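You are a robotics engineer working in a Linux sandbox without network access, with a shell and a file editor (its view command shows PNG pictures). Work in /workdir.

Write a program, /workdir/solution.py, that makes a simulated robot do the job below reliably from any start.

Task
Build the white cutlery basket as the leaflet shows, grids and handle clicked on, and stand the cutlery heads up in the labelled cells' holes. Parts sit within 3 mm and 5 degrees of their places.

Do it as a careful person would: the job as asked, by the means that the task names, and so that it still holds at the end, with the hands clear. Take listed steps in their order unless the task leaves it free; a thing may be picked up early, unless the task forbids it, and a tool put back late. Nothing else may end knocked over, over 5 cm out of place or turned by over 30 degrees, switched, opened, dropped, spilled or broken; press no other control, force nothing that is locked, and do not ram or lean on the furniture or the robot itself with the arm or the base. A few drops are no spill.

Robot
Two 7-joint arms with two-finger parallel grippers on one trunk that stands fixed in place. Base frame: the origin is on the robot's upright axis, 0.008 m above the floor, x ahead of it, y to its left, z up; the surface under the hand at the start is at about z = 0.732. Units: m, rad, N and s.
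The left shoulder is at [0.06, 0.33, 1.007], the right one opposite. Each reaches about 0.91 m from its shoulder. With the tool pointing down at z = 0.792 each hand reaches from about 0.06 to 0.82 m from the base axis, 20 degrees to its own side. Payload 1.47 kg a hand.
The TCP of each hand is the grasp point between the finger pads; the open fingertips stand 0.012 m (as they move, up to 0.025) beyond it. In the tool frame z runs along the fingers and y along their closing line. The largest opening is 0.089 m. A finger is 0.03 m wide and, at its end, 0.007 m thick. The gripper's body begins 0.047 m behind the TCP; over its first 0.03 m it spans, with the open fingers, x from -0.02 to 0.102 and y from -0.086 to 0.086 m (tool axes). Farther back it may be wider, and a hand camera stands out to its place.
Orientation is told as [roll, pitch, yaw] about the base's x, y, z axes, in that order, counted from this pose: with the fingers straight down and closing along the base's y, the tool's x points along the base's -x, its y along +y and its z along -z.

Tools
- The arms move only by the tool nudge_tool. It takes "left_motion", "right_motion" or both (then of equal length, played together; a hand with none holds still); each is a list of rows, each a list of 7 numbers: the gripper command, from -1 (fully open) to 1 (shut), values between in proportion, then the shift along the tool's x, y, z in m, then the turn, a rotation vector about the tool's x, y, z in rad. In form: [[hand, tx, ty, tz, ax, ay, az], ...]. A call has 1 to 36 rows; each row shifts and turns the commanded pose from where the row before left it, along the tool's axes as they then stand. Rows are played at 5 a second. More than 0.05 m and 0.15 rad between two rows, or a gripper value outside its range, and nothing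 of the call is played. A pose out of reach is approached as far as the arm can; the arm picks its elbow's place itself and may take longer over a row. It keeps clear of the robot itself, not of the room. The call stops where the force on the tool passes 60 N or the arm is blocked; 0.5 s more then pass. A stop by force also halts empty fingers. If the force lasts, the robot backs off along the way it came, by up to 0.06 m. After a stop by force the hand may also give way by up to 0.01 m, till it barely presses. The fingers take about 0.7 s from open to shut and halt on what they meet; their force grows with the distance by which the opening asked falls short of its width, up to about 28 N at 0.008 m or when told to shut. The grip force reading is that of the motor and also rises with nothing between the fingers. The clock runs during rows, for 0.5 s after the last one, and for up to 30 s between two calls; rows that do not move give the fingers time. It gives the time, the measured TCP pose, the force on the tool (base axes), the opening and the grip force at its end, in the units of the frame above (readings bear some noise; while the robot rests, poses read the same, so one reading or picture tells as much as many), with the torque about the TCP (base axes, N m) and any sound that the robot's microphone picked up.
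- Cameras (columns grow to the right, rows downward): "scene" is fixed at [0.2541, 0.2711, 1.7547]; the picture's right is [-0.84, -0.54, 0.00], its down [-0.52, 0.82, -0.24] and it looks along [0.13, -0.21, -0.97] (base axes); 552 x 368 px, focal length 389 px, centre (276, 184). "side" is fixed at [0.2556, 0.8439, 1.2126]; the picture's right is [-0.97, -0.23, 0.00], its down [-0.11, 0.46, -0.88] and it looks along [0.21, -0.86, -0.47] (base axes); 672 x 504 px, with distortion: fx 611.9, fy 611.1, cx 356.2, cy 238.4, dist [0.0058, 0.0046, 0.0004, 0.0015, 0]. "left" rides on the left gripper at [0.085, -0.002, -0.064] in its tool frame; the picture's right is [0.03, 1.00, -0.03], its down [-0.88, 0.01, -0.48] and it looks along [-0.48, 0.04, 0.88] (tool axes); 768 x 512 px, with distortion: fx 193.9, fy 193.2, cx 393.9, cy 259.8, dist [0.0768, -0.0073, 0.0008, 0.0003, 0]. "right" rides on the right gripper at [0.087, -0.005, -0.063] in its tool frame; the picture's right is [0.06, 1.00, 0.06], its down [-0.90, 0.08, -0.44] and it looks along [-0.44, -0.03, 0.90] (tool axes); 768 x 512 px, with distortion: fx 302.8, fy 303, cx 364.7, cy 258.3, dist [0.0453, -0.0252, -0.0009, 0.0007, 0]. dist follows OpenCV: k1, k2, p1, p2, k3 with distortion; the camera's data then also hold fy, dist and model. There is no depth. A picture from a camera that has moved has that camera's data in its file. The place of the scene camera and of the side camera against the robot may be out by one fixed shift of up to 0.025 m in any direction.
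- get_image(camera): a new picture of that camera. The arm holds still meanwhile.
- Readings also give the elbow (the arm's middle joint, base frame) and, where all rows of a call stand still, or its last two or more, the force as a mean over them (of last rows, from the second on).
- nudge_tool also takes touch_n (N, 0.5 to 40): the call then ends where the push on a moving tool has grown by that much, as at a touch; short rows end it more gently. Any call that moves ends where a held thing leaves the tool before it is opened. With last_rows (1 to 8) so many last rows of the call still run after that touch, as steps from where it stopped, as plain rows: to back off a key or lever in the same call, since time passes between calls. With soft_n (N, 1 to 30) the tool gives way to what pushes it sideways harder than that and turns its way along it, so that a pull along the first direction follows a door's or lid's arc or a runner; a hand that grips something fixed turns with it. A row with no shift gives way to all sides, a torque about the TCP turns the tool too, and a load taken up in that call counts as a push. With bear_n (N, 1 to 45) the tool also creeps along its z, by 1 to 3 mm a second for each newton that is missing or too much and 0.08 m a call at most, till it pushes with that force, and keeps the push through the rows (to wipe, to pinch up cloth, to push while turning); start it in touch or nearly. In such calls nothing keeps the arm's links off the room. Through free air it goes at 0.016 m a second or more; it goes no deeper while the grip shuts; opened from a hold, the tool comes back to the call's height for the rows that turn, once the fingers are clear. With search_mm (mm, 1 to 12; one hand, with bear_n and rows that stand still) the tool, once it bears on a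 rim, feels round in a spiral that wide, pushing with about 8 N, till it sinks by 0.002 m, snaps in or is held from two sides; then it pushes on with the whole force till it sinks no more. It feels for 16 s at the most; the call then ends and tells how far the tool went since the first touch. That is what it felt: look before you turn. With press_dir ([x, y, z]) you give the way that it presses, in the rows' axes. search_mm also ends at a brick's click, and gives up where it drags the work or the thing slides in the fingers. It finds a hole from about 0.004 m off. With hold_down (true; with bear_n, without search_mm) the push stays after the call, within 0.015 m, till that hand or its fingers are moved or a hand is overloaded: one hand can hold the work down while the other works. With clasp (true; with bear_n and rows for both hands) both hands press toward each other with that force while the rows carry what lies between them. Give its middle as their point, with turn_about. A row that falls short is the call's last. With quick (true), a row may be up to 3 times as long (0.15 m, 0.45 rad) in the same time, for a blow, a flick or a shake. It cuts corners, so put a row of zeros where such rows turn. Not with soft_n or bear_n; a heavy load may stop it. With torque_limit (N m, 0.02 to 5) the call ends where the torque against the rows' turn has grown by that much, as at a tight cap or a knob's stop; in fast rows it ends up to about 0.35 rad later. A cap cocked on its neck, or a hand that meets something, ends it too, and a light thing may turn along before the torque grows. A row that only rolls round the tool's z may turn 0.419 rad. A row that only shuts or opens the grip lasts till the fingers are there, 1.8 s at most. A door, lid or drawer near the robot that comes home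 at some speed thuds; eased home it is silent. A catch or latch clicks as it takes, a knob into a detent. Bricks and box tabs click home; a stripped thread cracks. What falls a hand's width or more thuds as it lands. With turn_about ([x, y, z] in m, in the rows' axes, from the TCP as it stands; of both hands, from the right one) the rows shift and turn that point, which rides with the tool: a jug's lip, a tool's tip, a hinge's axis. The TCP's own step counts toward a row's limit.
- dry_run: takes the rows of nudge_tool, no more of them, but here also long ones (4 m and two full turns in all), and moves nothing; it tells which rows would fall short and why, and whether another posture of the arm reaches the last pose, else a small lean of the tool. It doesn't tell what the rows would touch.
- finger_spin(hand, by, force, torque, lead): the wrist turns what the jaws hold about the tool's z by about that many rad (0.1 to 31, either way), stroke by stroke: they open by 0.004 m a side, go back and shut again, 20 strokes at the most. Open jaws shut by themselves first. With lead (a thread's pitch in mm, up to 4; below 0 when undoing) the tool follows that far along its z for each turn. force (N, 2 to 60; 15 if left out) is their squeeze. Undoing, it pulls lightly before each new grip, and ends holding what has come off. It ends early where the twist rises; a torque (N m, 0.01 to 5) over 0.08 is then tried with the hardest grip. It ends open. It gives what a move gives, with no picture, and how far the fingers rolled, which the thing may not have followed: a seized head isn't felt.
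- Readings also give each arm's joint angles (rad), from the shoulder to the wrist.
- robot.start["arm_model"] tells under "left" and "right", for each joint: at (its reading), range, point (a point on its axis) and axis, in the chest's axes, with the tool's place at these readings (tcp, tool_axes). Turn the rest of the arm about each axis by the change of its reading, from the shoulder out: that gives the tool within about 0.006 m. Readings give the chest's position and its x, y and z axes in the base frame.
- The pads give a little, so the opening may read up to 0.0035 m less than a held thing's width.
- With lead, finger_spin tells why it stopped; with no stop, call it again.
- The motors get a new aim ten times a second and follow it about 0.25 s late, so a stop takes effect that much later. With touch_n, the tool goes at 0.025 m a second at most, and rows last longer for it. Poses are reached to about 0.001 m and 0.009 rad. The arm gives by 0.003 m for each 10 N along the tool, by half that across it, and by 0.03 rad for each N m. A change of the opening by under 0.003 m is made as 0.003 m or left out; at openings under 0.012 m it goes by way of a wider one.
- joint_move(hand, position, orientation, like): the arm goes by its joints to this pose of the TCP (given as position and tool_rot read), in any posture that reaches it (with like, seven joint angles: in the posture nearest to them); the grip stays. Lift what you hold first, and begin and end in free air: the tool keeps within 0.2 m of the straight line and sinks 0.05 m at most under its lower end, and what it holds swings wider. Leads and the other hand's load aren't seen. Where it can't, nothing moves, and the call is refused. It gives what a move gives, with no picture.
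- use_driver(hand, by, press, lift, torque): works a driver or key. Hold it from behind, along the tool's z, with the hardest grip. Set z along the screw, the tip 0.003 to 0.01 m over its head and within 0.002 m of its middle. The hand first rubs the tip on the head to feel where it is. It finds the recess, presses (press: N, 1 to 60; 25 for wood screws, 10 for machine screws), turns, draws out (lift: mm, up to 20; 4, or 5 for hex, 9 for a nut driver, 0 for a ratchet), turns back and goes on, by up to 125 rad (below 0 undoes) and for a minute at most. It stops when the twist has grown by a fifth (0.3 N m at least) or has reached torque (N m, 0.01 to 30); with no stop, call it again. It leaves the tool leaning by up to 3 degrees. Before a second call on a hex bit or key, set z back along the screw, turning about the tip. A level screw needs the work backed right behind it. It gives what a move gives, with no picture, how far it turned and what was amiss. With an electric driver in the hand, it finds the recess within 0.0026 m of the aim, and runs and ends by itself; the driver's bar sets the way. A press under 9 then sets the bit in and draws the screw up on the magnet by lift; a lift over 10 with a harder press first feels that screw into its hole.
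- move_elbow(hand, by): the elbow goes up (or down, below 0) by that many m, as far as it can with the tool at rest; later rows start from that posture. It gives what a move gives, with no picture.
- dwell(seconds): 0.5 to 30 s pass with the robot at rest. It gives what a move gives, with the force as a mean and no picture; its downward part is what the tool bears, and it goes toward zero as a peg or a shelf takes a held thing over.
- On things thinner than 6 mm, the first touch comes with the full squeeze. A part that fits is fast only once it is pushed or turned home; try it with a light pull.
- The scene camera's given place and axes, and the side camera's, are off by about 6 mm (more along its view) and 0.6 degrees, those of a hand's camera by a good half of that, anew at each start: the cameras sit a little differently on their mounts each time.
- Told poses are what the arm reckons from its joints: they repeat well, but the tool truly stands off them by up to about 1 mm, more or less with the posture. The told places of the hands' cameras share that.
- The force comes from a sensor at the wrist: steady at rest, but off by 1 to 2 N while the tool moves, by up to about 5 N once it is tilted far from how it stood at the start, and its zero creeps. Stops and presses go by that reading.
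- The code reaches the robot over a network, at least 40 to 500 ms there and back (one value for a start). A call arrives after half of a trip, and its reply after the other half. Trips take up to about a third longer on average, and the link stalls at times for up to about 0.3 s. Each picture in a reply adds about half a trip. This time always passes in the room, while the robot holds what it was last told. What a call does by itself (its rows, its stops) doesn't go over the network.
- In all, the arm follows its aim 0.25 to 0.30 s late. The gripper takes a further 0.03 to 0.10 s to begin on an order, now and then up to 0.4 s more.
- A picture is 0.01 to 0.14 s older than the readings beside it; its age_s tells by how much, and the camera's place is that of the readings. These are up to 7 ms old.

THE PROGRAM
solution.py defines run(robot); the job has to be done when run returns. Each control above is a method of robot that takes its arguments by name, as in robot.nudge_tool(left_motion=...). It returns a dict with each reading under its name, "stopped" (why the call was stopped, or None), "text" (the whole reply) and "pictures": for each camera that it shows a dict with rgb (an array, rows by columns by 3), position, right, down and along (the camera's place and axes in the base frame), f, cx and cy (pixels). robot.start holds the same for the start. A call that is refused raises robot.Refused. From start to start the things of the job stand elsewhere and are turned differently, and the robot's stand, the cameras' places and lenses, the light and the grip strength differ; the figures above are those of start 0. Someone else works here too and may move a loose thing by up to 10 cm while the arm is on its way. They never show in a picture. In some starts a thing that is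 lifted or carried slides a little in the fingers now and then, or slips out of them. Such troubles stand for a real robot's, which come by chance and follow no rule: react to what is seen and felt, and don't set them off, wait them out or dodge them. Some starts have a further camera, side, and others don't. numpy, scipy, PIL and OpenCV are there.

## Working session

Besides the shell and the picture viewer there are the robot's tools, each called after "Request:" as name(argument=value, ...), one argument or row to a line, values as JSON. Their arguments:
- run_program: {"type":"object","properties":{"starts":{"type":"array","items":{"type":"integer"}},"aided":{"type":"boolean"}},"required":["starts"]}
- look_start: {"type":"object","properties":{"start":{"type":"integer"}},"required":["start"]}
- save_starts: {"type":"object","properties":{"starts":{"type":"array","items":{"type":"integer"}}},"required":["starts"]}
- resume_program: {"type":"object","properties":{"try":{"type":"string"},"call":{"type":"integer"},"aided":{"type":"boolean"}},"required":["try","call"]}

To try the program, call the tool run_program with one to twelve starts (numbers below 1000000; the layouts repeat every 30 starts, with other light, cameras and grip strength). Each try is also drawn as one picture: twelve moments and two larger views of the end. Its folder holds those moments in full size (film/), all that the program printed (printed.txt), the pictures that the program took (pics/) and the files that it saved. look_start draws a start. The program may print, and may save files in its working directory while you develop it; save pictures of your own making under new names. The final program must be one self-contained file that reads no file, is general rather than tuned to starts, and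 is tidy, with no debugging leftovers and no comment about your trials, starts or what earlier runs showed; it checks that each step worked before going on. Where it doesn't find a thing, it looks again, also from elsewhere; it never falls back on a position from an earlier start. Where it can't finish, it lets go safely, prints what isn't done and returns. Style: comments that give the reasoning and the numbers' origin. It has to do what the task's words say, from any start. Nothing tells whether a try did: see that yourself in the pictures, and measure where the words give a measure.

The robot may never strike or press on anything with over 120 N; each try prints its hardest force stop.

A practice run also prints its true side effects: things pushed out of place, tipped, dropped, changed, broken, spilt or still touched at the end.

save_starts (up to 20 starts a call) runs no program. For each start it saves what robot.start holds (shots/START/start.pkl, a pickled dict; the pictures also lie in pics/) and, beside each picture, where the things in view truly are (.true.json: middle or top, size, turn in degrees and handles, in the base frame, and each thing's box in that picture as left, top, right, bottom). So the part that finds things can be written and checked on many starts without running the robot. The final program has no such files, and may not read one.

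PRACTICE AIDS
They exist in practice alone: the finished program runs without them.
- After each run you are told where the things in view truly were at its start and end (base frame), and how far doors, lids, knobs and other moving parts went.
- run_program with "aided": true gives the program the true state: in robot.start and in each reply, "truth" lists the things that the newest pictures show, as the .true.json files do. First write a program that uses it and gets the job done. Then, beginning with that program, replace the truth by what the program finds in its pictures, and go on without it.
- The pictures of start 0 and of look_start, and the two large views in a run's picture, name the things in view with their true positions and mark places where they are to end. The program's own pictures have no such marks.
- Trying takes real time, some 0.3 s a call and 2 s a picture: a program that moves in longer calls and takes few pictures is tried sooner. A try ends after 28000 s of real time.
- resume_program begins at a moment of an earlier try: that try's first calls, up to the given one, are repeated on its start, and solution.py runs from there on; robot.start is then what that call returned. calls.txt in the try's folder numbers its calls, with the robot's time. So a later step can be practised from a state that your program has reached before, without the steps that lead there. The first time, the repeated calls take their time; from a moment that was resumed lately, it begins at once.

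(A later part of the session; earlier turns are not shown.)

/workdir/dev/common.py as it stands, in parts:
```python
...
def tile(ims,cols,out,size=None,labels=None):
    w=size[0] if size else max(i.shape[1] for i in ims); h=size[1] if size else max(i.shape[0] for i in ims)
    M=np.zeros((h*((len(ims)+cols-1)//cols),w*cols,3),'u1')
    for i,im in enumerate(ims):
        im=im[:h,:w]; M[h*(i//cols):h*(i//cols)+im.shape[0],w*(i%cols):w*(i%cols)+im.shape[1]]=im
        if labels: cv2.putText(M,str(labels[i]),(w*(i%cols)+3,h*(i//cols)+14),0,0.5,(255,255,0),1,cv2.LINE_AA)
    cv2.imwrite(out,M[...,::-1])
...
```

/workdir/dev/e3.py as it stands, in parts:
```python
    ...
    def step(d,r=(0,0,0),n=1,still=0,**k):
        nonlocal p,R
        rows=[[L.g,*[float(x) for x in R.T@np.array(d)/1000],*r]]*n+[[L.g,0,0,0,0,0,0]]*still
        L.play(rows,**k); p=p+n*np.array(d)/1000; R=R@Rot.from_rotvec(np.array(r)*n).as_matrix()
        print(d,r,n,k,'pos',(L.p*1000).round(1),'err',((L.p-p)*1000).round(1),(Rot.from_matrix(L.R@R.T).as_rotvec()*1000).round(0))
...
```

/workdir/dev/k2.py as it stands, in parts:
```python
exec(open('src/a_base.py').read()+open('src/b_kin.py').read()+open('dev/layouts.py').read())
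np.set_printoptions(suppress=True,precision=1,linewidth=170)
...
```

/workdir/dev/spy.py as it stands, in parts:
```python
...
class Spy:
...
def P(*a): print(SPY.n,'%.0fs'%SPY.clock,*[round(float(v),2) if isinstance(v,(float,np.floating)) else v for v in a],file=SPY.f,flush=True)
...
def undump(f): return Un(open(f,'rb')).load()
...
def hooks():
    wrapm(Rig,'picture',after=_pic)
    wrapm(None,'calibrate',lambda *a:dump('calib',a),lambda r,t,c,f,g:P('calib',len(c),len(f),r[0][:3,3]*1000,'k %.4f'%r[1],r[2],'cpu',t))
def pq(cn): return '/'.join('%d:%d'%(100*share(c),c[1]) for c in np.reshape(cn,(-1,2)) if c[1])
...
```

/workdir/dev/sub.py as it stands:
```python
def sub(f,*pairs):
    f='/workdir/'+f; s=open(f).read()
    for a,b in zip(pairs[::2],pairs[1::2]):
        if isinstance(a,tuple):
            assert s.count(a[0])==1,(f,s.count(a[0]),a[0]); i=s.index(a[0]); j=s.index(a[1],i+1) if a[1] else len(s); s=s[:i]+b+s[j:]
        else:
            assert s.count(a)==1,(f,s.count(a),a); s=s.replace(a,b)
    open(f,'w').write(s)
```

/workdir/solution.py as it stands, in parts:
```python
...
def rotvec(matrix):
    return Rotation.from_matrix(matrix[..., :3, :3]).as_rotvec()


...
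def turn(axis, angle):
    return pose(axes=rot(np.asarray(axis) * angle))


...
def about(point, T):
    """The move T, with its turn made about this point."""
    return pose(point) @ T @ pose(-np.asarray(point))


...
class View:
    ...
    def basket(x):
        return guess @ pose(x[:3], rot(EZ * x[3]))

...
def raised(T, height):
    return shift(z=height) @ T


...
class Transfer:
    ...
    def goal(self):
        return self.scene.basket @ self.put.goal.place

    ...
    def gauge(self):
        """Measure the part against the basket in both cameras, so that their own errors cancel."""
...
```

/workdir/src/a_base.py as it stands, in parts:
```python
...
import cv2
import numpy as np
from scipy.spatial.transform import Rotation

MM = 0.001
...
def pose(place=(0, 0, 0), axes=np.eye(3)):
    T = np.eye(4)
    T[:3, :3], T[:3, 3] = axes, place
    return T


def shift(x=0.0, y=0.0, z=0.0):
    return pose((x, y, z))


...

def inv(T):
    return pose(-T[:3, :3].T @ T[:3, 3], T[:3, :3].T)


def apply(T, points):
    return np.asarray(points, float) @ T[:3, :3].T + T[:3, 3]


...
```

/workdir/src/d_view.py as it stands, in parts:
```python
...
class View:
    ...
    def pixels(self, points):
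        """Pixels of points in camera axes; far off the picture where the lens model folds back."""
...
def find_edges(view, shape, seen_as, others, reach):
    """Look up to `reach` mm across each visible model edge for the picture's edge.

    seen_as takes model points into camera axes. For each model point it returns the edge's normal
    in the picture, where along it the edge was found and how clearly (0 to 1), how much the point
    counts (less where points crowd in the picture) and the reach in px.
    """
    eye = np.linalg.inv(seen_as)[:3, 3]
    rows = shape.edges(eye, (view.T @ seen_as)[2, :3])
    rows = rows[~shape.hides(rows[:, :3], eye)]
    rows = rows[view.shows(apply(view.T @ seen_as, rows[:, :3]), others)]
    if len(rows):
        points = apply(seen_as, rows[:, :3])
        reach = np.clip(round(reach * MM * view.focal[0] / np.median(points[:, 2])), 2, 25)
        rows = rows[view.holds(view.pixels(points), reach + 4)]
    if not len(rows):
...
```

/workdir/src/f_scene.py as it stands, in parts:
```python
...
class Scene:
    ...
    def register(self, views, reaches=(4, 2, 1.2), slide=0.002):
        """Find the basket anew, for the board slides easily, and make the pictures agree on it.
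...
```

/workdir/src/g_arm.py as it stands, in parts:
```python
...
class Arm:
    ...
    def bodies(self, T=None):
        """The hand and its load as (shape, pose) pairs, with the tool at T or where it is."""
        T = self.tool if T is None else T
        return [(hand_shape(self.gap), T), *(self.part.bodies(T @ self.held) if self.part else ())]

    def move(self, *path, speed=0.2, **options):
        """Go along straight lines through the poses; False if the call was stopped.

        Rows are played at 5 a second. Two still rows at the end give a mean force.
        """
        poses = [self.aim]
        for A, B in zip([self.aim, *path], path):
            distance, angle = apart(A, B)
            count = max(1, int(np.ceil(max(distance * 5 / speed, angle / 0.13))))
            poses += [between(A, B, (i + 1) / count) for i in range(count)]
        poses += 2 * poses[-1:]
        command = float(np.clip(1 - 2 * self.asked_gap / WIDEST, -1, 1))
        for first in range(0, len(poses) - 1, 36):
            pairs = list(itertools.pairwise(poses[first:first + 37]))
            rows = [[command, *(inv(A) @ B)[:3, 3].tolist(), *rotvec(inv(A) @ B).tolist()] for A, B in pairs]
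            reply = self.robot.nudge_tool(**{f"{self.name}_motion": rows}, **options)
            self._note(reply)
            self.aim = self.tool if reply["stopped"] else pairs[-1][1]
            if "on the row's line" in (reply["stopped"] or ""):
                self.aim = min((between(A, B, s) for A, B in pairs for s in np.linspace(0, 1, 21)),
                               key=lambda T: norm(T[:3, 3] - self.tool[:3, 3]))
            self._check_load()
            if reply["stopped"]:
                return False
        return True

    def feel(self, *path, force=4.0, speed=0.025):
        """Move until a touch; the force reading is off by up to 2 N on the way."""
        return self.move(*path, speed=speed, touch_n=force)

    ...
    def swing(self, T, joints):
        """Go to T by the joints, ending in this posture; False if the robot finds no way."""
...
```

```bash
cd /workdir && sed -n '60,400p' runs/014_start12/trace.txt | cut -c1-200 | tail -n +20; ls runs/014_start12/st | tr '\n' ' '; cat dev/common.py
```

```text
253 385s  reg 88:137/54:49 [0.07 0.04 0.06] [-0.   0.4  0.2] [ 0.  -0.4 -0.2]
253 385s gauge [0.64 0.13 9.64] r[-0.3 -0.  -0.2] F[ 0.  -0.3 -0.1] gap50.1 slid [ 2.4 -0.2 -2.3] [-0.4 -0.6 -0.2] 86:125/86:118 1 cpu 0.19
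256 389s  steer [ 0.63  0.03 10.54] r[-0.3 -0.  -0.2] F[-0.2 -0.4 -0.4] gap50.1 
257 390s  lower [ 1.2  -0.57  5.94] r[-0.4 -0.  -0.4] F[-0.4 -0.3  0.8] gap50.1 False
260 392s  reg 91:137/44:49 [ 0.   -0.09  0.05] [0.  0.3 0.2] [-0.  -0.3 -0.2]
260 392s gauge [ 1.99 -0.36 10.93] r[-0.8 -0.3 -0.2] F[-0.1 -0.1 -0.4] gap50.1 slid [ 2.5 -0.1 -2.3] [-0.4 -0.5 -0.2] 82:137/86:124 1 cpu 0.19
263 396s  steer [-1.26  0.08  9.64] r[-0.2  0.  -0.2] F[ 0.  -0.1 -0.4] gap50.1 
265 396s  reg 92:134/38:49 [-0.04  0.01 -0.05] [-0.   0.3  0.3] [ 0.  -0.3 -0.2]
265 396s gauge [-1.1  -0.16  9.94] r[-0.3  0.1 -0.2] F[ 0.  -0.1 -0.4] gap50.1 slid [ 2.3 -0.  -2.5] [-0.3 -0.6 -0.2] 86:135/89:120 1 cpu 0.2
268 400s  steer [-0.65  0.61  9.94] r[-0.3  0.1 -0.2] F[-0.1 -0.2  0.1] gap50.1 
270 400s  reg 95:122/59:49 [-0.37 -0.08 -0.05] [-0.1  0.5  0.4] [ 0.1 -0.5 -0.3]
270 400s gauge [-0.59  0.67  9.78] r[-0.4  0.1 -0. ] F[-0.1 -0.2  0.1] gap50.1 slid [ 2.4 -0.4 -2.3] [-0.4 -0.7 -0.4] 82:116/87:118 1 cpu 0.19
272 402s  steer [-0.84 -0.11 10.78] r[-0.4  0.1 -0. ] F[-0.1  0.1 -0.2] gap50.1 
273 404s  lower [-0.86 -0.47  5.97] r[-0.5  0.1 -0.1] F[-0.5 -0.1  0.5] gap50.1 False
276 405s  reg 89:138/33:49 [-0.14  0.18  0.01] [-0.3  0.3  0.1] [ 0.3 -0.3 -0.1]
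276 405s gauge [ 0.29 -0.76 10.72] r[-0.8 -0.4  0.2] F[-0.2 -0.3 -0.3] gap50.1 slid [ 2.6 -0.4 -2.2] [-0.6 -0.5 -0.6] 78:137/77:123 1 cpu 0.19
279 409s  steer [ 0.99  0.9  10.53] r[-0.4  0.  -0.2] F[-0.3 -2.2 -0.8] gap50.1 
281 409s  reg 95:123/57:49 [0.2  0.36 0.27] [-0.3  0.6  0. ] [ 0.3 -0.6 -0.3]
281 409s gauge [ 0.88  0.41 10.06] r[-0.5 -0.2 -0.2] F[-0.3 -2.2 -0.8] gap50.1 slid [ 2.5 -0.4 -2. ] [-0.8 -0.6 -0.6] 78:119/78:123 1 cpu 0.2
284 413s  steer [ 0.63  0.33 10.06] r[-0.5 -0.3 -0.1] F[-0.1 -2.8 -0.4] gap50.1 
286 413s  reg 94:118/53:51 [-0.14 -0.34 -0.03] [-0.2  0.5  0.3] [ 0.2 -0.5 -0.2]
286 413s gauge [ 0.92  0.46 10.43] r[-0.5 -0.2 -0.2] F[-0.1 -2.8 -0.4] gap50.1 slid [ 2.2 -0.4 -2.3] [-0.7 -0.6 -0.4] 82:136/78:124 1 cpu 0.2
289 417s  steer [1.11 0.21 9.83] r[-0.4 -0.2 -0.2] F[ 0.  -2.7  0.8] gap50.1 
291 417s  reg 88:138/63:49 [ 0.18 -0.14 -0.06] [-0.   0.4  0.3] [ 0.  -0.4 -0.2]
291 417s gauge [0.84 0.52 9.89] r[-0.4 -0.  -0.6] F[ 0.  -2.7  0.8] gap50.1 slid [ 2.4 -0.3 -2.3] [-0.5 -0.6 -0.2] 86:119/84:124 1 cpu 0.19
293 420s  steer [0.79 0.81 9.99] r[-0.4  0.1 -0.1] F[ 0.1 -0.4 -0.5] gap50.1 
294 423s  lower [0.3  0.05 1.49] r[-0.4 -0.  -0. ] F[-0.1 -0.4  1.1] gap50.1 False
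301 433s !! nudge_tool {'heard': 'snap'}
302 435s  press 4.4[-1.  0.  3.] 4.3[-0. -0.  6.] 4.3[-1.  1.  7.] 4.2[-2.  0. 10.] 4.0[-2.  0. 11.] 3.8[-0. -1. 12.] 3.2[ 0. -1. 14.]* 3.3[-2.  3.  2.]*
305 440s  let_go [ 0.7  -0.28  0.28] r[-1. -0. -0.] F[-0.2 -0.3 -0.5] gap60.3 
305 440s  insert [ 0.7  -0.28  0.28] r[-1. -0. -0.] F[-0.2 -0.3 -0.5] gap60.3 True
305 440s PLAN handle left cost 0.21 at [ 55.8 236.6  -0.2] tilt0 yaw61 open 39.06 to [31.8 -0.  44.4] tilt0 yaw4 h 0.0 cpu 0.25
309 448s  post True [ -47. -145.  196.] cpu 0.21
316 457s fetched gap 11.1/11.1 t 84:95 [ 0.8 -0.9 -0.2]; t 85:97 [ 0.1 -0.5 -0.1]; t 86:103 [-0.1 -0.2 -0.2];
322 464s  reg 94:314/93:408 [0.7  0.03 0.03] [-0.   0.4  0.1] [-0.  -0.5 -0.2]
322 464s gauge [-0.3   0.07 59.95] r[ 0.2 -0.2 -0.2] F[0.  0.  0.2] gap11.1 slid [-0.  -0.1 -0.7] [ 0.1 -0.2  0.2] 81:41/94:137 1 cpu 0.21
323 466s  steer [ 0.09 -0.06 49.55] r[ 0.2 -0.2 -0.2] F[ 0.2 -0.2 -0.2] gap11.1 
324 469s  lower [ 0.32  0.33 15.15] r[ 0.2 -0.2 -0.2] F[-0.1 -0.6 -0.1] gap11.1 True
338 490s !! nudge_tool {'heard': 'snap'}
339 491s  press 16.2[-0.  0.  0.] 14.6[-1. -1.  1.] 12.4[-1. -2.  1.] 10.8[-1. -3.  1.] 8.1[-0. -1.  0.] 5.9[-0. -1.  0.] 5.7[-0. -0.  3.] 5.7[-0. -0.  4.] 5.6[-1. -0.  6.] 5.6[-1.  0.  9.] 5.5[-0. -1
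342 497s  let_go [ 0.78 -0.53  1.38] r[-0.3 -0.8 -0.3] F[-0.1 -0.3 -0.1] gap21.3 
342 497s  insert [ 0.78 -0.53  1.38] r[-0.3 -0.8 -0.3] F[-0.1 -0.3 -0.1] gap21.3 True
342 497s PLAN fork right cost 0.12 at [-139.6 -162.3   17. ] tilt90 yaw-176 open 26.87 to [ -0.  102.    3.6] tilt0 yaw-176 h 39.0 cpu 1.85
346 508s  post True [  97. -152.  264.] cpu 0.23
354 521s fetched gap 10.5/10.9 b 82:88 [ 0.1  0.3 -0.2]; b 94:86 ; r 94:88 ; r 94:82 ; y 94:85 ; y 91:85 ; b 87:85 [-0.3 -0.  -0.4]; b 91:85 ; r 84:46 ; r 93:85 ; y 88:84 ; y 89:87 ; b 80:83 [-0.1  0.
360 530s  reg 78:85/92:345 [0.04 0.13 0.08] [-0.  -0.1  0.2] [-0.   0.2 -0.3]
360 530s gauge [ 1.2   0.61 98.46] r[ 0.1 -1.   0. ] F[ 0.4 -0.1 -0.8] gap10.5 slid [-1.6 -0.3 -0.6] [ 0.  -1.1  0. ] 64:34/65:24 43 cpu 1.16
363 536s  steer [ 0.02 -0.44 90.23] r[-0.   0.1 -0.1] F[ 0.5 -0.2 -1.1] gap10.5 
364 538s  lower [ 0.71 -0.61 69.33] r[-0.1  0.1 -0.1] F[ 0.5 -0.2 -0.9] gap10.5 True
365 541s  lower [ 0.82 -0.49 39.23] r[-0.   0.1 -0.1] F[ 0.2  0.  -1. ] gap10.5 True
368 546s  let_go [ 0.82 -0.49 39.23] r[-0.   0.1 -0.1] F[ 0.7 -0.3 -0.6] gap21.3 
368 546s  insert [ 0.82 -0.49 39.23] r[-0.   0.1 -0.1] F[ 0.7 -0.3 -0.6] gap21.3 False
368 546s PLAN fork right cost 0.24 at [-140.8 -268.2   17. ] tilt90 yaw-176 open 20.87 to [-0.  62.   3.6] tilt0 yaw-176 h 36.0 cpu 3.17
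372 558s !! posture differs [ 0.04  0.03  0.09  2.53  2.09  0.77 -2.4 ] [0.422, 0.03, -0.29, 2.532, 2.1, 0.777, -2.402]
373 560s  post True [  97. -153.  264.] cpu 0.23
381 573s fetched gap 10.8/10.9 b 84:75 [-0.6  0.3 -0. ]; r 91:75 ; r 91:74 ; y 85:73 ; y 89:72 ; b 86:75 [-0.1  0.1 -1.2]; r 88:83 ; r 80:50 ; y 81:53 ; y 87:82 ; b 83:75 [-0.9 -0.   0.7];
387 584s  reg 81:162/93:281 [0.01 0.28 0.22] [-0.1 -0.1  0.2] [ 0.   0.1 -0.4]
387 584s gauge [ -1.24  -0.17 102.07] r[-0.2 -1.6  0.2] F[ 0.4 -0.3 -0.9] gap10.8 slid [ 2.4 -0.2  2.3] [ 0.  -1.6  0.2] 66:39/65:27 43 cpu 1.15
388 587s  steer [-0.31  0.17 90.86] r[0.  0.1 0.1] F[ 0.3 -0.2 -0.8] gap10.8 
390 587s  reg 84:151/89:293 [-0.08  0.08  0.16] [-0.  -0.1  0.1] [ 0.   0.1 -0.3]
390 587s gauge [-0.19  0.14 90.29] r[-0.2  0.1  0. ] F[ 0.3 -0.2 -0.8] gap10.8 slid [-0.4  0.1 -0.1] [ 0.  -0.   0.2] 72:39/68:27 1 cpu 0.22
391 588s  steer [-0.19  0.14 90.29] r[-0.2  0.1  0. ] F[ 0.3 -0.2 -0.7] gap10.8 
392 591s  lower [-0.49 -0.   69.49] r[-0.2  0.1  0.2] F[ 0.5  0.  -0.7] gap10.8 True
393 594s  lower [-0.38  0.11 38.89] r[-0.2  0.1  0.1] F[ 0.4 -0.2 -0.9] gap10.8 True
396 599s  let_go [-0.38  0.11 38.89] r[-0.2  0.1  0.1] F[ 0.4 -0.1 -0.5] gap20.4 
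396 599s  insert [-0.38  0.11 38.89] r[-0.2  0.1  0.1] F[ 0.4 -0.1 -0.5] gap20.4 False
396 599s PLAN spoon right cost 0.0 at [-139.8 -303.8   16.9] tilt90 yaw-176 open 26.87 to [-0.  20.   3.6] tilt1 yaw-176 h 39.0 cpu 1.91
401 610s  post True [  96. -153.  264.] cpu 0.19
410 625s fetched gap 10.5/10.9 r 85:75 [ 0.2  0.3 -0.5]; r 93:77 ; y 93:74 ; y 93:70 ; r 86:87 [-0.4 -0.1 -0.5]; r 90:88 ; y 92:88 ; y 82:44 ; r 84:81 [-1.1 -0.  -0.7];
416 636s  reg 86:220/90:95 [-0.1   0.04  0.04] [-0.1 -0.1  0.1] [ 0.1  0.  -0.1]
416 636s gauge [ -1.23  -0.2  100.8 ] r[ 0.3 -1.7  0.1] F[ 0.2  0.1 -0.7] gap10.5 slid [1.2 0.2 2.1] [ 0.  -1.7 -0.3] 80:42/64:20 1 cpu 0.2
418 639s  steer [-0.18 -0.08 90.4 ] r[-0.1  0.1  0.1] F[ 0.9  0.2 -0.7] gap10.5 
420 639s  reg 85:211/93:152 [ 0.02 -0.06  0.01] [-0.1 -0.1  0.1] [ 0.   0.1 -0.1]
420 639s gauge [-0.63  0.56 87.17] r[0.2 0.3 0.1] F[ 0.9  0.2 -0.7] gap10.5 slid [-2.   0.5  2.1] [ 0.  -1.4 -0.7] 71:38/65:18 43 cpu 1.08
422 642s  steer [-0.15  0.49 89.81] r[ 0.1 -0.1  0. ] F[ 0.7 -0.2 -0.9] gap10.5 
423 645s  lower [ 0.22  0.16 68.92] r[ 0.1 -0.1  0.1] F[ 1.  -0.1 -0.6] gap10.5 True
424 647s  lower [ 0.21 -0.06 38.73] r[ 0.1 -0.1  0.1] F[ 0.7  0.3 -1. ] gap10.5 True
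427 653s  let_go [ 0.21 -0.06 38.73] r[ 0.1 -0.1  0.1] F[ 0.5 -0.4 -0.8] gap21.3 
427 653s  insert [ 0.21 -0.06 38.73] r[ 0.1 -0.1  0.1] F[ 0.5 -0.4 -0.8] gap21.3 False
427 653s PLAN spoon right cost 0.0 at [-139.6 -198.    16.7] tilt90 yaw-176 open 26.87 to [  0.  -20.    3.6] tilt2 yaw-176 h 39.0 cpu 1.3
432 663s  post True [  97. -153.  264.] cpu 0.22
441 678s fetched gap 10.5/10.9 r 87:75 [ 0.2  0.4 -0.2]; y 93:70 ; y 93:71 ; r 86:87 [-0.4 -0.3 -0.7]; y 82:43 ; y 91:84 ; r 87:81 [-1.2 -0.1 -0.9];
447 689s  reg 84:259/90:47 [ 0.01 -0.11 -0.11] [-0.1 -0.1  0.2] [ 0.1  0.1 -0. ]
447 689s gauge [  0.41  -0.18 101.77] r[-0.  -2.  -0.2] F[ 0.8 -0.1 -0.5] gap10.5 slid [2.5 0.2 1.6] [ 0.  -1.9 -0.1] 73:37/55:22 43 cpu 1.1
448 692s  steer [ 0.06 -0.22 90.18] r[ 0.1 -0.2 -0.3] F[ 0.5 -0.4 -0.9] gap10.5 
450 692s  reg 87:268/83:75 [-0.08  0.29  0.18] [-0.1 -0.1  0.1] [ 0.1  0.1 -0.2]
450 692s gauge [-1.05  0.55 86.17] r[ 0.7  0.6 -0.3] F[ 0.5 -0.4 -0.9] gap10.5 slid [-1.4  0.   1.5] [ 0.  -1.1 -0.7] 74:38/68:20 1 cpu 0.2
451 693s  steer [-0.39 -0.21 89.86] r[ 0.1 -0.  -0.1] F[ 0.5 -0.3 -0.9] gap10.5 
452 696s  lower [-1.1  -0.25 68.83] r[ 0.1 -0.  -0.1] F[ 0.7 -0.1 -0.6] gap10.5 True
453 699s  lower [-0.65  0.42 38.93] r[ 0.1 -0.  -0.1] F[ 0.6 -0.1 -0.7] gap10.5 True
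456 704s  let_go [-0.65  0.42 38.93] r[ 0.1 -0.  -0.1] F[ 0.6 -0.1 -1. ] gap21.3 
456 704s  insert [-0.65  0.42 38.93] r[ 0.1 -0.  -0.1] F[ 0.6 -0.1 -1. ] gap21.3 False
456 704s PLAN teaspoon right cost 0.12 at [-140.9 -232.9   16.1] tilt90 yaw-176 open 38.87 to [  0.  -61.8   3.6] tilt5 yaw-176 h 39.0 cpu 1.97
461 715s  post True [  97. -152.  263.] cpu 0.23
469 729s fetched gap 10.5/10.9 y 80:75 [-0.2  0.1 -0.2]; y 87:72 ; y 88:83 [-0.5  0.1 -1.1]; y 91:86 ; y 86:83 [-0.1  0.   0.6];
475 740s  reg 85:295/72:90 [0.35 0.42 0.51] [ 0.2 -0.2 -0.2] [-0.2  0.2 -0.3]
475 740s gauge [ 0.91  0.13 99.1 ] r[-0.1 -2.6 -0.3] F[ 0.7 -0.2 -0.8] gap10.5 slid [ 1.  -0.3  1.4] [-0.  -2.6  0. ] 65:34/68:24 43 cpu 1.1
478 745s  steer [ 0.75  0.26 89.16] r[ 0.1 -0.  -0.2] F[ 0.7  0.1 -0.8] gap10.5 
480 745s  reg 70:333/61:85 [-0.06  1.17  0.74] [ 0.1  0.2 -0.4] [-0.1 -0.2 -0.4]
480 745s gauge [ 0.31  2.12 87.35] r[-0.3  0.  -0. ] F[ 0.7  0.1 -0.8] gap10.5 slid [1.7 0.2 1.6] [ 0.  -2.6  0.4] 79:41/70:25 43 cpu 1.12
483 750s  steer [ 0.39  0.24 87.26] r[-0.3  0.  -0. ] F[ 1.1 -0.1 -0.7] gap10.5 
485 750s  reg 42:234/23:94 [0. 0. 0.] [0. 0. 0.] [0. 0. 0.]
485 750s TROUBLE the basket is no longer where it was
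485 750s end 61.86
059_calib.pkl 059_job.pkl 059_search.pkl 077_reg.pkl 085_job.pkl 104_reg.pkl 112_job.pkl 131_reg.pkl 150_job.pkl 168_reg.pkl 185_job.pkl 205_reg.pkl 210_reg.pkl 215_reg.pkl 220_reg.pkl 227_reg.pkl 234_reg.pkl 241_reg.pkl 248_reg.pkl 253_reg.pkl 260_reg.pkl 265_reg.pkl 270_reg.pkl 276_reg.pkl 281_reg.pkl 286_reg.pkl 291_reg.pkl 305_job.pkl 322_reg.pkl 342_job.pkl 360_reg.pkl 368_job.pkl 387_reg.pkl 390_reg.pkl 396_job.pkl 416_reg.pkl 420_reg.pkl 427_job.pkl 447_reg.pkl 450_reg.pkl 456_job.pkl 475_reg.pkl 480_reg.pkl 485_reg.pkl 485_truth.pkl import pickle,glob,sys,time
for f in sorted(glob.glob('src/*.py')): exec(compile(open(f).read(),f,'exec'))
np.set_printoptions(suppress=True,precision=2,linewidth=170)
def load(d):
    log=pickle.load(open(d+'/log.pkl','rb')); cams={h:Camera() for h in('left','right','scene')}; V=[]
    for l in log:
        v=View(l['pic'],cams[l['hand']],[(hand_shape(l["gap"],2,False),l["tool"])] if 'tool' in l else []); v.tag=l['tag']; v.hand=l['hand']; v.l=l; V.append(v)
    T={}
    for l in log:
        for t in l.get('truth') or []: T[t['name'],tuple(np.round(t['centre'],2))]=t
    return V,cams,list(T.values())
def draw(v,items,zoom=3,pad=25,size=None):
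    """items: (shape,T) ; crop round them"""
    P=[]
    for sh,T in items:
        e=np.linalg.inv(T)@v.T; r=sh.edges(e[:3,3]); r=r[~sh.hides(r[:,:3],e[:3,3])]; uv=v.project(apply(T,r[:,:3])); P.append(uv[v.holds(uv)])
    P=np.vstack(P) if P else np.zeros((0,2))
    if len(P): lo=np.maximum(P.min(0)-pad,0).astype(int); hi=np.minimum(P.max(0)+pad,v.rgb.shape[1::-1]).astype(int)
    else: lo=np.array([0,0]); hi=np.array(v.rgb.shape[1::-1])
    if size: zoom=min(size[0]/(hi-lo)[0],size[1]/(hi-lo)[1])
    im=cv2.resize(v.rgb[lo[1]:hi[1],lo[0]:hi[0]],None,fx=zoom,fy=zoom,interpolation=cv2.INTER_CUBIC).clip(0,255).astype('u1')
    for p in ((P-lo+0.5)*zoom-0.5): cv2.circle(im,(int(round(p[0]*16)),int(round(p[1]*16))),16,(255,0,255),-1,cv2.LINE_AA,4)
    return im
def tile(ims,cols,out,size=None,labels=None):
    w=size[0] if size else max(i.shape[1] for i in ims); h=size[1] if size else max(i.shape[0] for i in ims)
    M=np.zeros((h*((len(ims)+cols-1)//cols),w*cols,3),'u1')
    for i,im in enumerate(ims):
        im=im[:h,:w]; M[h*(i//cols):h*(i//cols)+im.shape[0],w*(i%cols):w*(i%cols)+im.shape[1]]=im
        if labels: cv2.putText(M,str(labels[i]),(w*(i%cols)+3,h*(i//cols)+14),0,0.5,(255,255,0),1,cv2.LINE_AA)
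    cv2.imwrite(out,M[...,::-1])
import json
def loadpic(f,cam=None):
    p=json.load(open(f[:-4]+'.json')); p['rgb']=cv2.imread(f)[...,::-1].copy(); return View(p,cam or Camera())
def ortho(v,T,k,o,a,b,ra,rb,ppm=8,tick=5):
    """plane through o (mm, nominal) with axes a (right), b (up); ranges in mm"""
    u=np.arange(ra[0],ra[1],1/ppm); w=np.arange(rb[1],rb[0],-1/ppm)
    P=np.array(o)+u[None,:,None]*np.array(a)+w[:,None,None]*np.array(b)
    uv=v.project(apply(T,P*k*MM)); im=cv2.remap(v.rgb,uv.astype('f4'),None,cv2.INTER_CUBIC).clip(0,255).astype('u1')
    for t in range(int(np.ceil(ra[0]/tick))*tick,int(ra[1]),tick):
        X=int(round((t-ra[0])*ppm))
        for s in range(int(np.ceil(rb[0]/tick))*tick,int(rb[1]),tick): cv2.circle(im,(X,int(round((rb[1]-s)*ppm))),1,(255,0,0),-1)
        if t%(2*tick)==0: cv2.putText(im,str(t),(X-8,im.shape[0]-3),0,0.35,(255,0,255),1,cv2.LINE_AA)
    for s in range(int(np.ceil(rb[0]/tick))*tick,int(rb[1]),tick):
        if s%(2*tick)==0: cv2.putText(im,str(s),(0,int((rb[1]-s)*ppm)+4),0,0.35,(255,0,255),1,cv2.LINE_AA)
    return im
def load2(d,state='state'):
    V,cams,T=load(d); S=pickle.load(open(f'{d}/{state}.pkl','rb'))
    for a in S['arms']: cams[a['name']].__dict__.update(a['camera'])
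    return V,S,T
def scene7(d):
    import os
    V,cams,T=load(d); close=[v for v in V if v.tag in('y+','y-','front')]; far=[v for v in V if v.tag in('survey','cutlery','parts','parts2')]
    B,k,fx,sh=pickle.load(open(d+'/cal2.pkl','rb'))
    for h in fx: cams[h].fix=fx[h]
    S=Scene(B,k); S.learn_colours(close+far); return S,close+far,T
def drawfit(v,shape,T,others,size=(250,250),pad=12,reach=1.5):
    M=inv(v.T)@T; e=find_edges(v,shape,M,others,reach); P=v.pixels(apply(M,e.points)); A=v.pixels(apply(M,shape.skin)); A=A[v.holds(A)]
    if not len(A): return np.zeros((size[1],size[0],3),'u1')
    lo=np.maximum(A.min(0)-pad,0).astype(int); hi=np.minimum(A.max(0)+pad,v.rgb.shape[1::-1]).astype(int); zoom=min(size[0]/(hi-lo)[0],size[1]/(hi-lo)[1])
    im=cv2.resize(v.rgb[lo[1]:hi[1],lo[0]:hi[0]]*v.camera.gain,None,fx=zoom,fy=zoom,interpolation=cv2.INTER_CUBIC).clip(0,255).astype('u1')
    err=np.sum(P*e.normals,1)-e.places
    for p,a,w,r in zip((P-lo+0.5)*zoom-0.5,err,e.weights,e.reach): cv2.circle(im,(int(p[0]*16),int(p[1]*16)),18,(255,0,0) if w<=0.2 else (0,255,0) if abs(a)<r/2 else (255,0,255),-1,cv2.LINE_AA,4)
    return im
```

```bash
cd /workdir && cat > dev/t24.py <<'EOF'
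exec(open('dev/c2.py').read())
d=sys.argv[1]; ims=[]; L=[]
def drawall(v,S,items,size):
    pts=[]
    for shape,T,others in items:
        M=inv(v.T)@T; e=find_edges(v,shape,M,others,1.2); P_=v.pixels(apply(M,e.points)); err=np.sum(P_*e.normals,1)-e.places
        pts+=[(p,(255,0,0) if w<=0.2 else (0,255,0) if abs(a)<r/2 else (255,0,255)) for p,a,w,r in zip(P_,err,e.clarity,e.reach)]
    A=np.array([p for p,c in pts]); lo=np.maximum(A.min(0)-30,0).astype(int); hi=np.minimum(A.max(0)+30,v.rgb.shape[1::-1]).astype(int); zoom=min(size[0]/(hi-lo)[0],size[1]/(hi-lo)[1])
    im=cv2.resize(v.rgb[lo[1]:hi[1],lo[0]:hi[0]]*v.camera.gain,None,fx=zoom,fy=zoom,interpolation=cv2.INTER_CUBIC).clip(0,255).astype('u1')
    for p,c in pts: p=(p-lo+0.5)*zoom-0.5; cv2.circle(im,(int(p[0]*16),int(p[1]*16)),18,c,-1,cv2.LINE_AA,4)
    return im
size=(int(sys.argv[2]),int(sys.argv[3]))
for n in sys.argv[4:]:
    S,V,TR=undump(f'{d}/st/{n}_reg.pkl')
    fast = [part for part in S.parts if part.seated and part.kind.snaps]
    flush = [(part.kind.shape, part.T @ shift(d, d, -MM)) for part in fast for d in (-MM, MM)]
    print(n,pq(S.register(V)))
    items=[(S.shape,S.basket,(S.bodies()+flush)[2:])]+[(p.kind.shape,p.T,S.bodies(p)) for p in fast]
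    for v in V: ims.append(drawall(v,S,items,size)); L.append(n+v.hand)
tile(ims,2,'v/a.png',size,L)
EOF
python dev/t24.py runs/014_start12 600 400 475 485
```

```text
475 14:3/67:33/84:80/86:155/64:21/28:1/0:8/52:12/67:38/83:31
485 10:22/53:81/41:101/22:29/0:4/38:34/10:51/20:5
```

View /workdir/v/a.png

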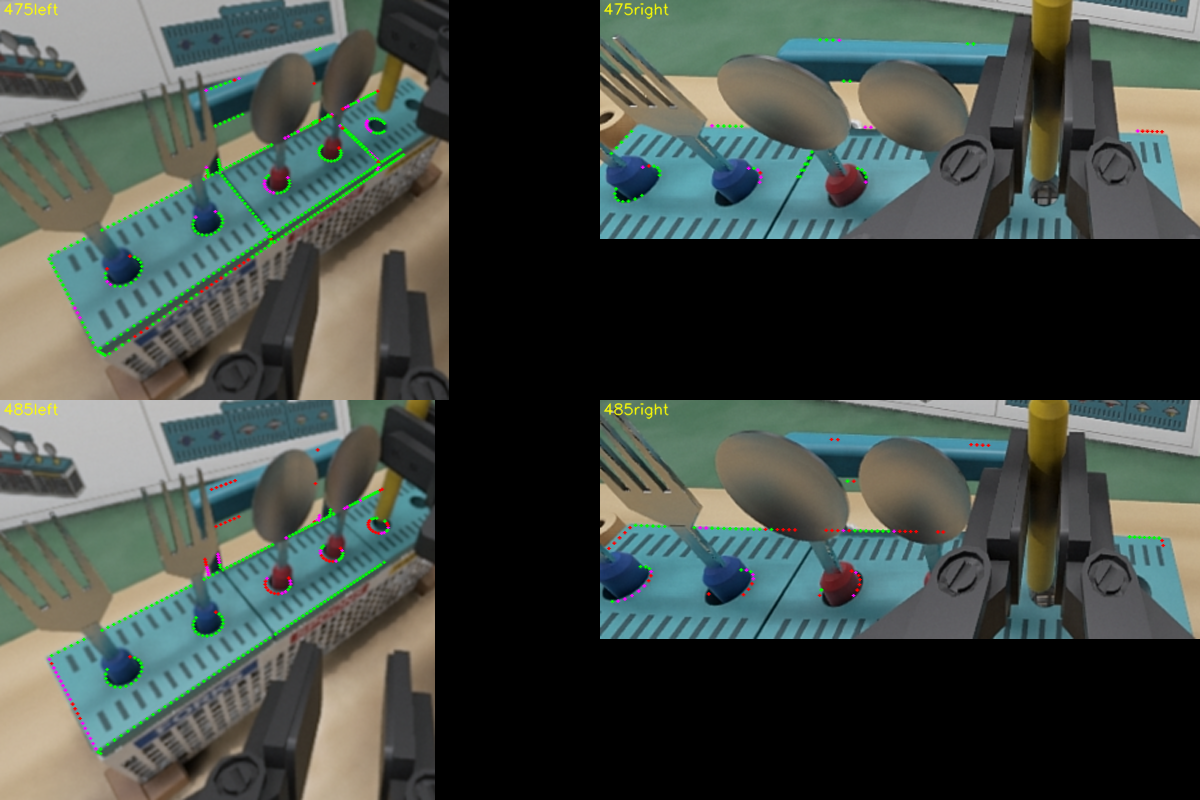

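```bash
cd /workdir && PYTHONPATH=dev python - <<'EOF'
from sub import sub
sub('src/a_base.py','''def inv(T):
    return pose(-T[:3, :3].T @ T[:3, 3], T[:3, :3].T)


''','', 'import numpy as np\n','import numpy as np\nfrom numpy.linalg import inv\n')
sub('src/d_view.py','np.linalg.inv(seen_as)','inv(seen_as)')
EOF
python dev/t24.py runs/014_start12 600 400 253 291; sed -n '45,79p' runs/014_start12/trace.txt | cut -c1-150
```

```text
253 63:17/88:120/54:49
291 72:17/87:121/63:49
182 300s  press 3.5[-1.  0.  4.] 3.5[-0.  0.  6.] 3.4[ 0. -0.  8.] 3.4[-1.  0. 10.] 3.3[ 1. -0. 12.] 3.2[ 0. -0. 15.] 3.1[-1.  0. 16.] 3.0[-1.  1. 18.
185 306s  let_go [ 0.03 -0.03 -1.  ] r[0.5 0.3 0.2] F[ 0.1 -0.1 -0.4] gap60.3 
185 306s  insert [ 0.03 -0.03 -1.  ] r[0.5 0.3 0.2] F[ 0.1 -0.1 -0.4] gap60.3 True
185 306s PLAN grid left cost 0.31 at [-169.1   53.6   -0.4] tilt0 yaw171 open 78.06 to [  0.  -82.   72.9] tilt0 yaw4 h 0.0 cpu 0.25
190 314s  post True [ -96. -149.  186.] cpu 0.22
199 333s fetched gap 50.1/50.1 t 80:146 [ 0.4 -0.4 -0.3]; t 91:181 [-0.3 -0.1 -0.4]; t 93:185 [ 0.   0.5 -0.3];
205 342s  reg 88:154/73:64 [-0.03  0.83 -0.41] [0.1 0.3 0.7] [-0.1 -0.3 -0.2]
205 342s gauge [ 0.12  1.56 21.75] r[-0.9 -0.4  0.3] F[ 0.  -0.4  0.1] gap50.1 slid [ 2.2 -0.3 -2.6] [-0.2 -0.6 -0.2] 83:155/86:127 1 cpu 0.2
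208 347s  steer [0.83 0.13 9.86] r[-0.3 -0.1  0.2] F[-0.1 -0.2 -0.1] gap50.1 
210 347s  reg 88:138/58:49 [ 0.12  0.01 -0.18] [-0.   0.4  0.4] [ 0.  -0.4 -0.2]
210 347s gauge [0.88 0.35 9.78] r[-0.2 -0.   0.2] F[-0.1 -0.2 -0.1] gap50.1 slid [ 2.4 -0.  -2.4] [-0.2 -0.5 -0.3] 86:115/86:118 1 cpu 0.2
213 351s  steer [ 0.63 -0.38 10.38] r[-0.1 -0.   0.2] F[ 0.1 -0.3  0. ] gap50.1 
215 351s  reg 88:136/32:49 [-0.52  0.02 -0.18] [-0.2  0.3  0.4] [ 0.2 -0.3 -0.1]
215 351s gauge [ 0.9  -0.53 10.55] r[-0.1 -0.2  0.6] F[ 0.1 -0.3  0. ] gap50.1 slid [ 2.4 -0.4 -2.3] [-0.5 -0.5 -0.7] 83:138/86:118 1 cpu 0.2
218 355s  steer [-0.29 -0.47 10.35] r[-0.2 -0.2  0.2] F[ 0.1 -0.4 -0.4] gap50.1 
220 355s  reg 91:137/35:49 [ 0.42 -0.13 -0.01] [-0.1  0.4  0.2] [ 0.1 -0.4 -0.2]
220 355s gauge [-0.32 -0.18 10.45] r[-0.1 -0.3 -0.1] F[ 0.1 -0.4 -0.4] gap50.1 slid [ 2.5 -0.  -2.5] [-0.5 -0.5 -0.4] 73:137/89:119 1 cpu 0.2
223 359s  steer [ 0.5  -0.39 10.25] r[-0.   0.2 -0.2] F[-0.1  0.  -0.4] gap50.1 
224 360s  lower [ 0.7  -0.41  5.85] r[-0.   0.2 -0.2] F[-0.3  0.   0.5] gap50.1 False
227 361s  reg 90:139/38:49 [ 0.    0.03 -0.08] [-0.1  0.4  0.3] [ 0.1 -0.4 -0.2]
227 361s gauge [ 0.16 -0.42 10.7 ] r[ 0.1  0.2 -0.2] F[-0.3 -0.5 -0.4] gap50.1 slid [ 2.4 -0.2 -2.3] [-0.5 -0.4 -0.4] 86:137/90:118 1 cpu 0.2
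230 365s  steer [ 0.6   0.15 10.  ] r[ 0.1  0.2 -0.2] F[-0.1  0.1 -0.4] gap50.1 
231 367s  lower [ 0.61 -0.03  6.19] r[-0.1 -0.  -0.1] F[ 0.  -0.3  0.1] gap50.1 False
234 368s  reg 89:139/56:49 [0.08 0.24 0.06] [-0.   0.3  0.2] [ 0.  -0.3 -0.2]
234 368s gauge [ 0.05 -0.17 10.99] r[-0.2  0.1 -0.2] F[-0.2 -0.3 -0.4] gap50.1 slid [ 2.5 -0.1 -2.5] [-0.4 -0.5 -0.3] 87:137/85:117 1 cpu 0.19
237 372s  steer [0.11 0.73 9.49] r[-0.2  0.1 -0.2] F[ 0.1 -0.3 -0.3] gap50.1 
238 373s  lower [0.59 0.33 6.28] r[-0.3  0.1 -0.2] F[ 0.  -0.2  0.6] gap50.1 False
241 374s  reg 90:137/62:49 [-0.21 -0.05  0.03] [-0.   0.4  0.2] [ 0.  -0.4 -0.2]
241 374s gauge [0.43 0.53 9.97] r[-0.2 -0.  -0.1] F[-0.2 -0.1 -0.4] gap50.1 slid [ 2.4 -0.  -2.2] [-0.5 -0.5 -0.3] 87:126/85:122 1 cpu 0.19
244 378s  steer [-0.   -1.45  9.57] r[-0.2 -0.  -0.1] F[-0.3  0.  -0.1] gap50.1 
245 380s  lower [ 0.18 -1.76  5.87] r[-0.2 -0.  -0.1] F[-0.2 -0.2  0.9] gap50.1 False
248 381s  reg 87:136/33:49 [ 0.06 -0.06 -0.1 ] [0.  0.3 0.3] [ 0.  -0.3 -0.2]
248 381s gauge [ 0.45 -1.88 10.69] r[-0.7  0.2 -0.1] F[-0.1 -0.3 -0.2] gap50.1 slid [ 2.5 -0.1 -2. ] [-0.4 -0.5 -0.3] 90:154/84:124 1 cpu 0.2
251 385s  steer [0.9  0.27 9.4 ] r[-0.2 -0.  -0.1] F[ 0.  -0.3 -0.1] gap50.1 
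253 385s  reg 88:137/54:49 [0.07 0.04 0.06] [-0.   0.4  0.2] [ 0.  -0.4 -0.2]
```

View /workdir/v/a.png

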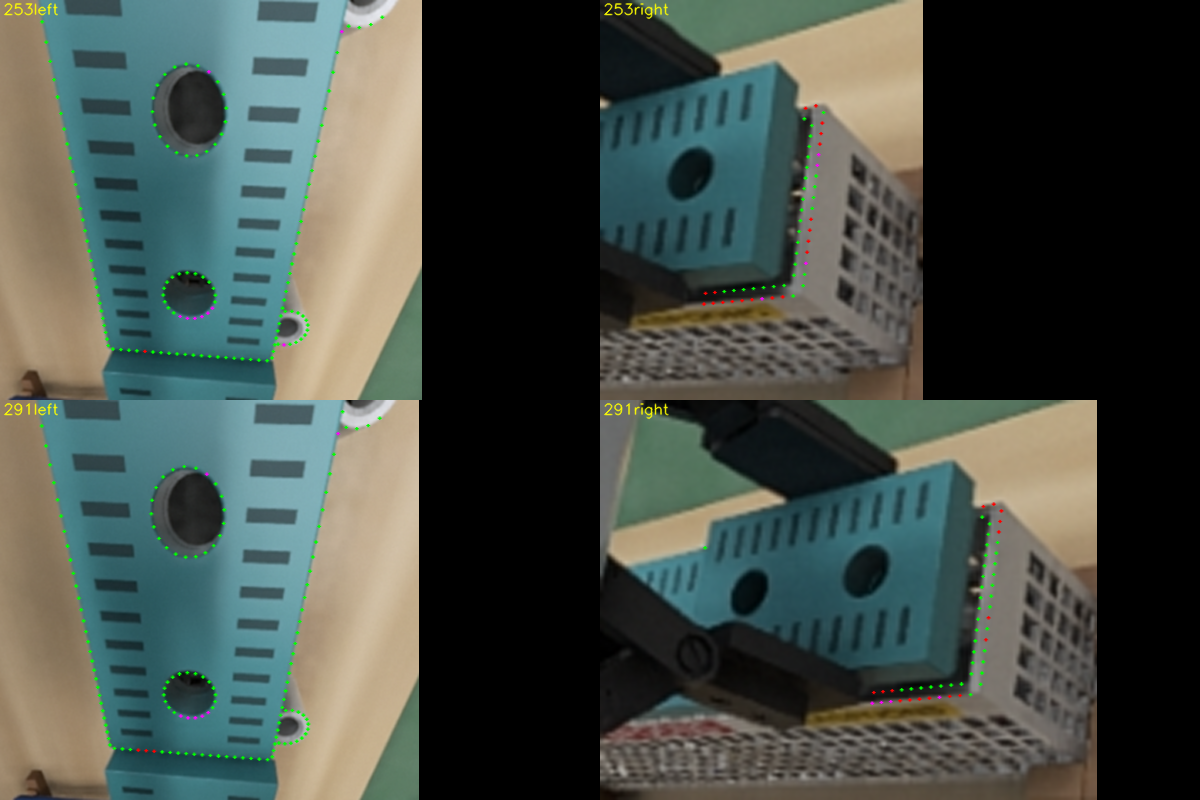

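```bash
cd /workdir && PYTHONPATH=dev python - <<'EOF'
from sub import sub
sub('src/g_arm.py','''        Rows are played at 5 a second. Two still rows at the end give a mean force.
''','''        Rows are played at 5 a second; the speed also holds for the wrist, 0.3 m behind the TCP.
        Two still rows at the end give a mean force.
''','max(distance * 5 / speed, angle / 0.13)','max(distance, 0.3 * angle) * 5 / speed')
EOF
cat > dev/e11.py <<'EOF'
def run(robot):
    global SPY
    SPY=Spy(robot); hooks()
    S,V,t=undump('/workdir/runs/014_start12/st/205_reg.pkl'); a=t.arm; u=S.unit
    def over(step):
        frame=pose(t.goal[:3,3],S.basket[:3,:3]); return frame@step@inv(frame)@t.goal
    def st():
        D=inv(t.goal)@t.part.T; return '%s r%s F%s'%((D[:3,3]*1000).round(1),np.degrees(rotvec(D)).round(1),a.force.round(1))
    tip=about(np.array([-22.5,39,0])*u,turn([-0.06,-0.1,0],1))
    steps=[shift(2*MM,-2*MM,0.013)@tip,shift(2*MM,-2*MM,3*MM)@tip,shift(-1.3*MM,0.3*MM,3*MM)@tip,shift(-1.3*MM,0.3*MM,3*MM),shift(z=3*MM)]
    for off in [(0,0),(1,0),(-1,0),(0,1),(0,-1),(1,1),(-1,-1),(1,-1),(-1,1),(0,0),(0,0),(1.7,0),(-1.7,0)]:
        b=S.basket; t.gauge(); o=shift(off[0]*MM,off[1]*MM)
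        Ts=[over(o@s)@inv(a.held) for s in steps]
        a.feel(Ts[0]); L=[]
        for T in Ts[1:]:
            ok=a.feel(T,force=7,speed=0.02); L.append(st()+('' if ok else ' STOP'))
            if not ok: break
        P(off,((S.basket-b)[:3,3]*1000).round(1),*L[-3:])
        a.feel(raised(a.aim,0.012),force=10); a.feel(raised(t.goal,0.016)@inv(a.held))
    for off in [(1.5,0),(-1.5,0),(1,-1.5)]:
        b=S.basket; t.gauge(); a.feel(over(shift(off[0]*MM,off[1]*MM,0.013))@inv(a.held)); a.feel(raised(a.aim,-0.006))
        a.move(a.aim,bear_n=8,search_mm=3); P('search',off,((S.basket-b)[:3,3]*1000).round(1),st()); a.aim=a.tool
        a.feel(raised(a.aim,0.02),force=10); a.swing(raised(t.goal,0.025)@inv(a.held),a.joints)
    b=S.basket; t.gauge(); P(((S.basket-b)[:3,3]*1000).round(1))
EOF
cat src/*.py dev/spy.py dev/e11.py > solution.py
```

```text
(no output)
```

Request:
resume_program(
  try="014_start12",
  call=205,
  aided=true,
)

```text
start 12: the program crashed; ended at 557 s after 135 calls; force stops 0; side effects: cb grid0 is still touched; picture: runs/015_start12/film.png
truly, at the start (base frame, m): grey divider middle [0.583, 0.19, 0.778], turned -86.0 degrees; grey divider middle [0.571, 0.145, 0.778], turned -86.0 degrees; blue fork middle [0.595, -0.182, 0.758], turned -86.0 degrees; blue fork middle [0.602, -0.287, 0.758], turned -86.0 degrees; red spoon middle [0.603, -0.323, 0.758], turned -86.0 degrees; red spoon middle [0.596, -0.217, 0.758], turned -86.0 degrees; yellow teaspoon middle [0.584, -0.253, 0.758], turned -86.0 degrees; yellow teaspoon middle [0.591, -0.359, 0.758], turned -86.0 degrees; teal grid middle [0.462, 0.025, 0.75], turned -99.0 degrees; teal grid middle [0.452, 0.297, 0.75], turned -52.0 degrees; teal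 grid middle [0.584, 0.333, 0.75], turned 124.0 degrees; teal handle middle [0.674, 0.223, 0.789], turned 151.0 degrees
truly, at the end (base frame, m): grey divider middle [0.629, 0.024, 0.783], turned -86.0 degrees; grey divider middle [0.635, -0.058, 0.783], turned 94.0 degrees; blue fork middle [0.595, -0.182, 0.758], turned -86.0 degrees; blue fork middle [0.602, -0.287, 0.758], turned -86.0 degrees; red spoon middle [0.603, -0.322, 0.758], turned -86.0 degrees; red spoon middle [0.596, -0.217, 0.758], turned -86.0 degrees; yellow teaspoon middle [0.584, -0.253, 0.758], turned -86.0 degrees; yellow teaspoon middle [0.591, -0.358, 0.758], turned -86.0 degrees; teal grid middle [0.64, -0.099, 0.848], turned 94.0 degrees; teal grid middle [0.63, -0.017, 0.824], turned -86.0 degrees; teal grid middle [0.625, 0.064, 0.824], turned 94.0 degrees; teal handle middle [0.674, 0.223, 0.789], turned 151.0 degrees; white cutlery basket middle [0.64, -0.017, 0.782], turned -86.0 degrees; cutlery basket board middle [0.597, -0.019, 0.746], turned -86.0 degrees; basket leaflet middle [0.929, -0.011, 0.863], turned -95.0 degrees
Traceback (most recent call last):
  File "solution.py", line 1771, in run
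    b=S.basket; t.gauge(); a.feel(over(shift(off[0]*MM,off[1]*MM,0.013))@inv(a.held)); a.feel(raised(a.aim,-0.006))
                ~~~~~~~^^
  File "solution.py", line 1504, in gauge
    raise Trouble("the basket is no longer where it was")
<run_path>.Trouble: the basket is no longer where it was
```

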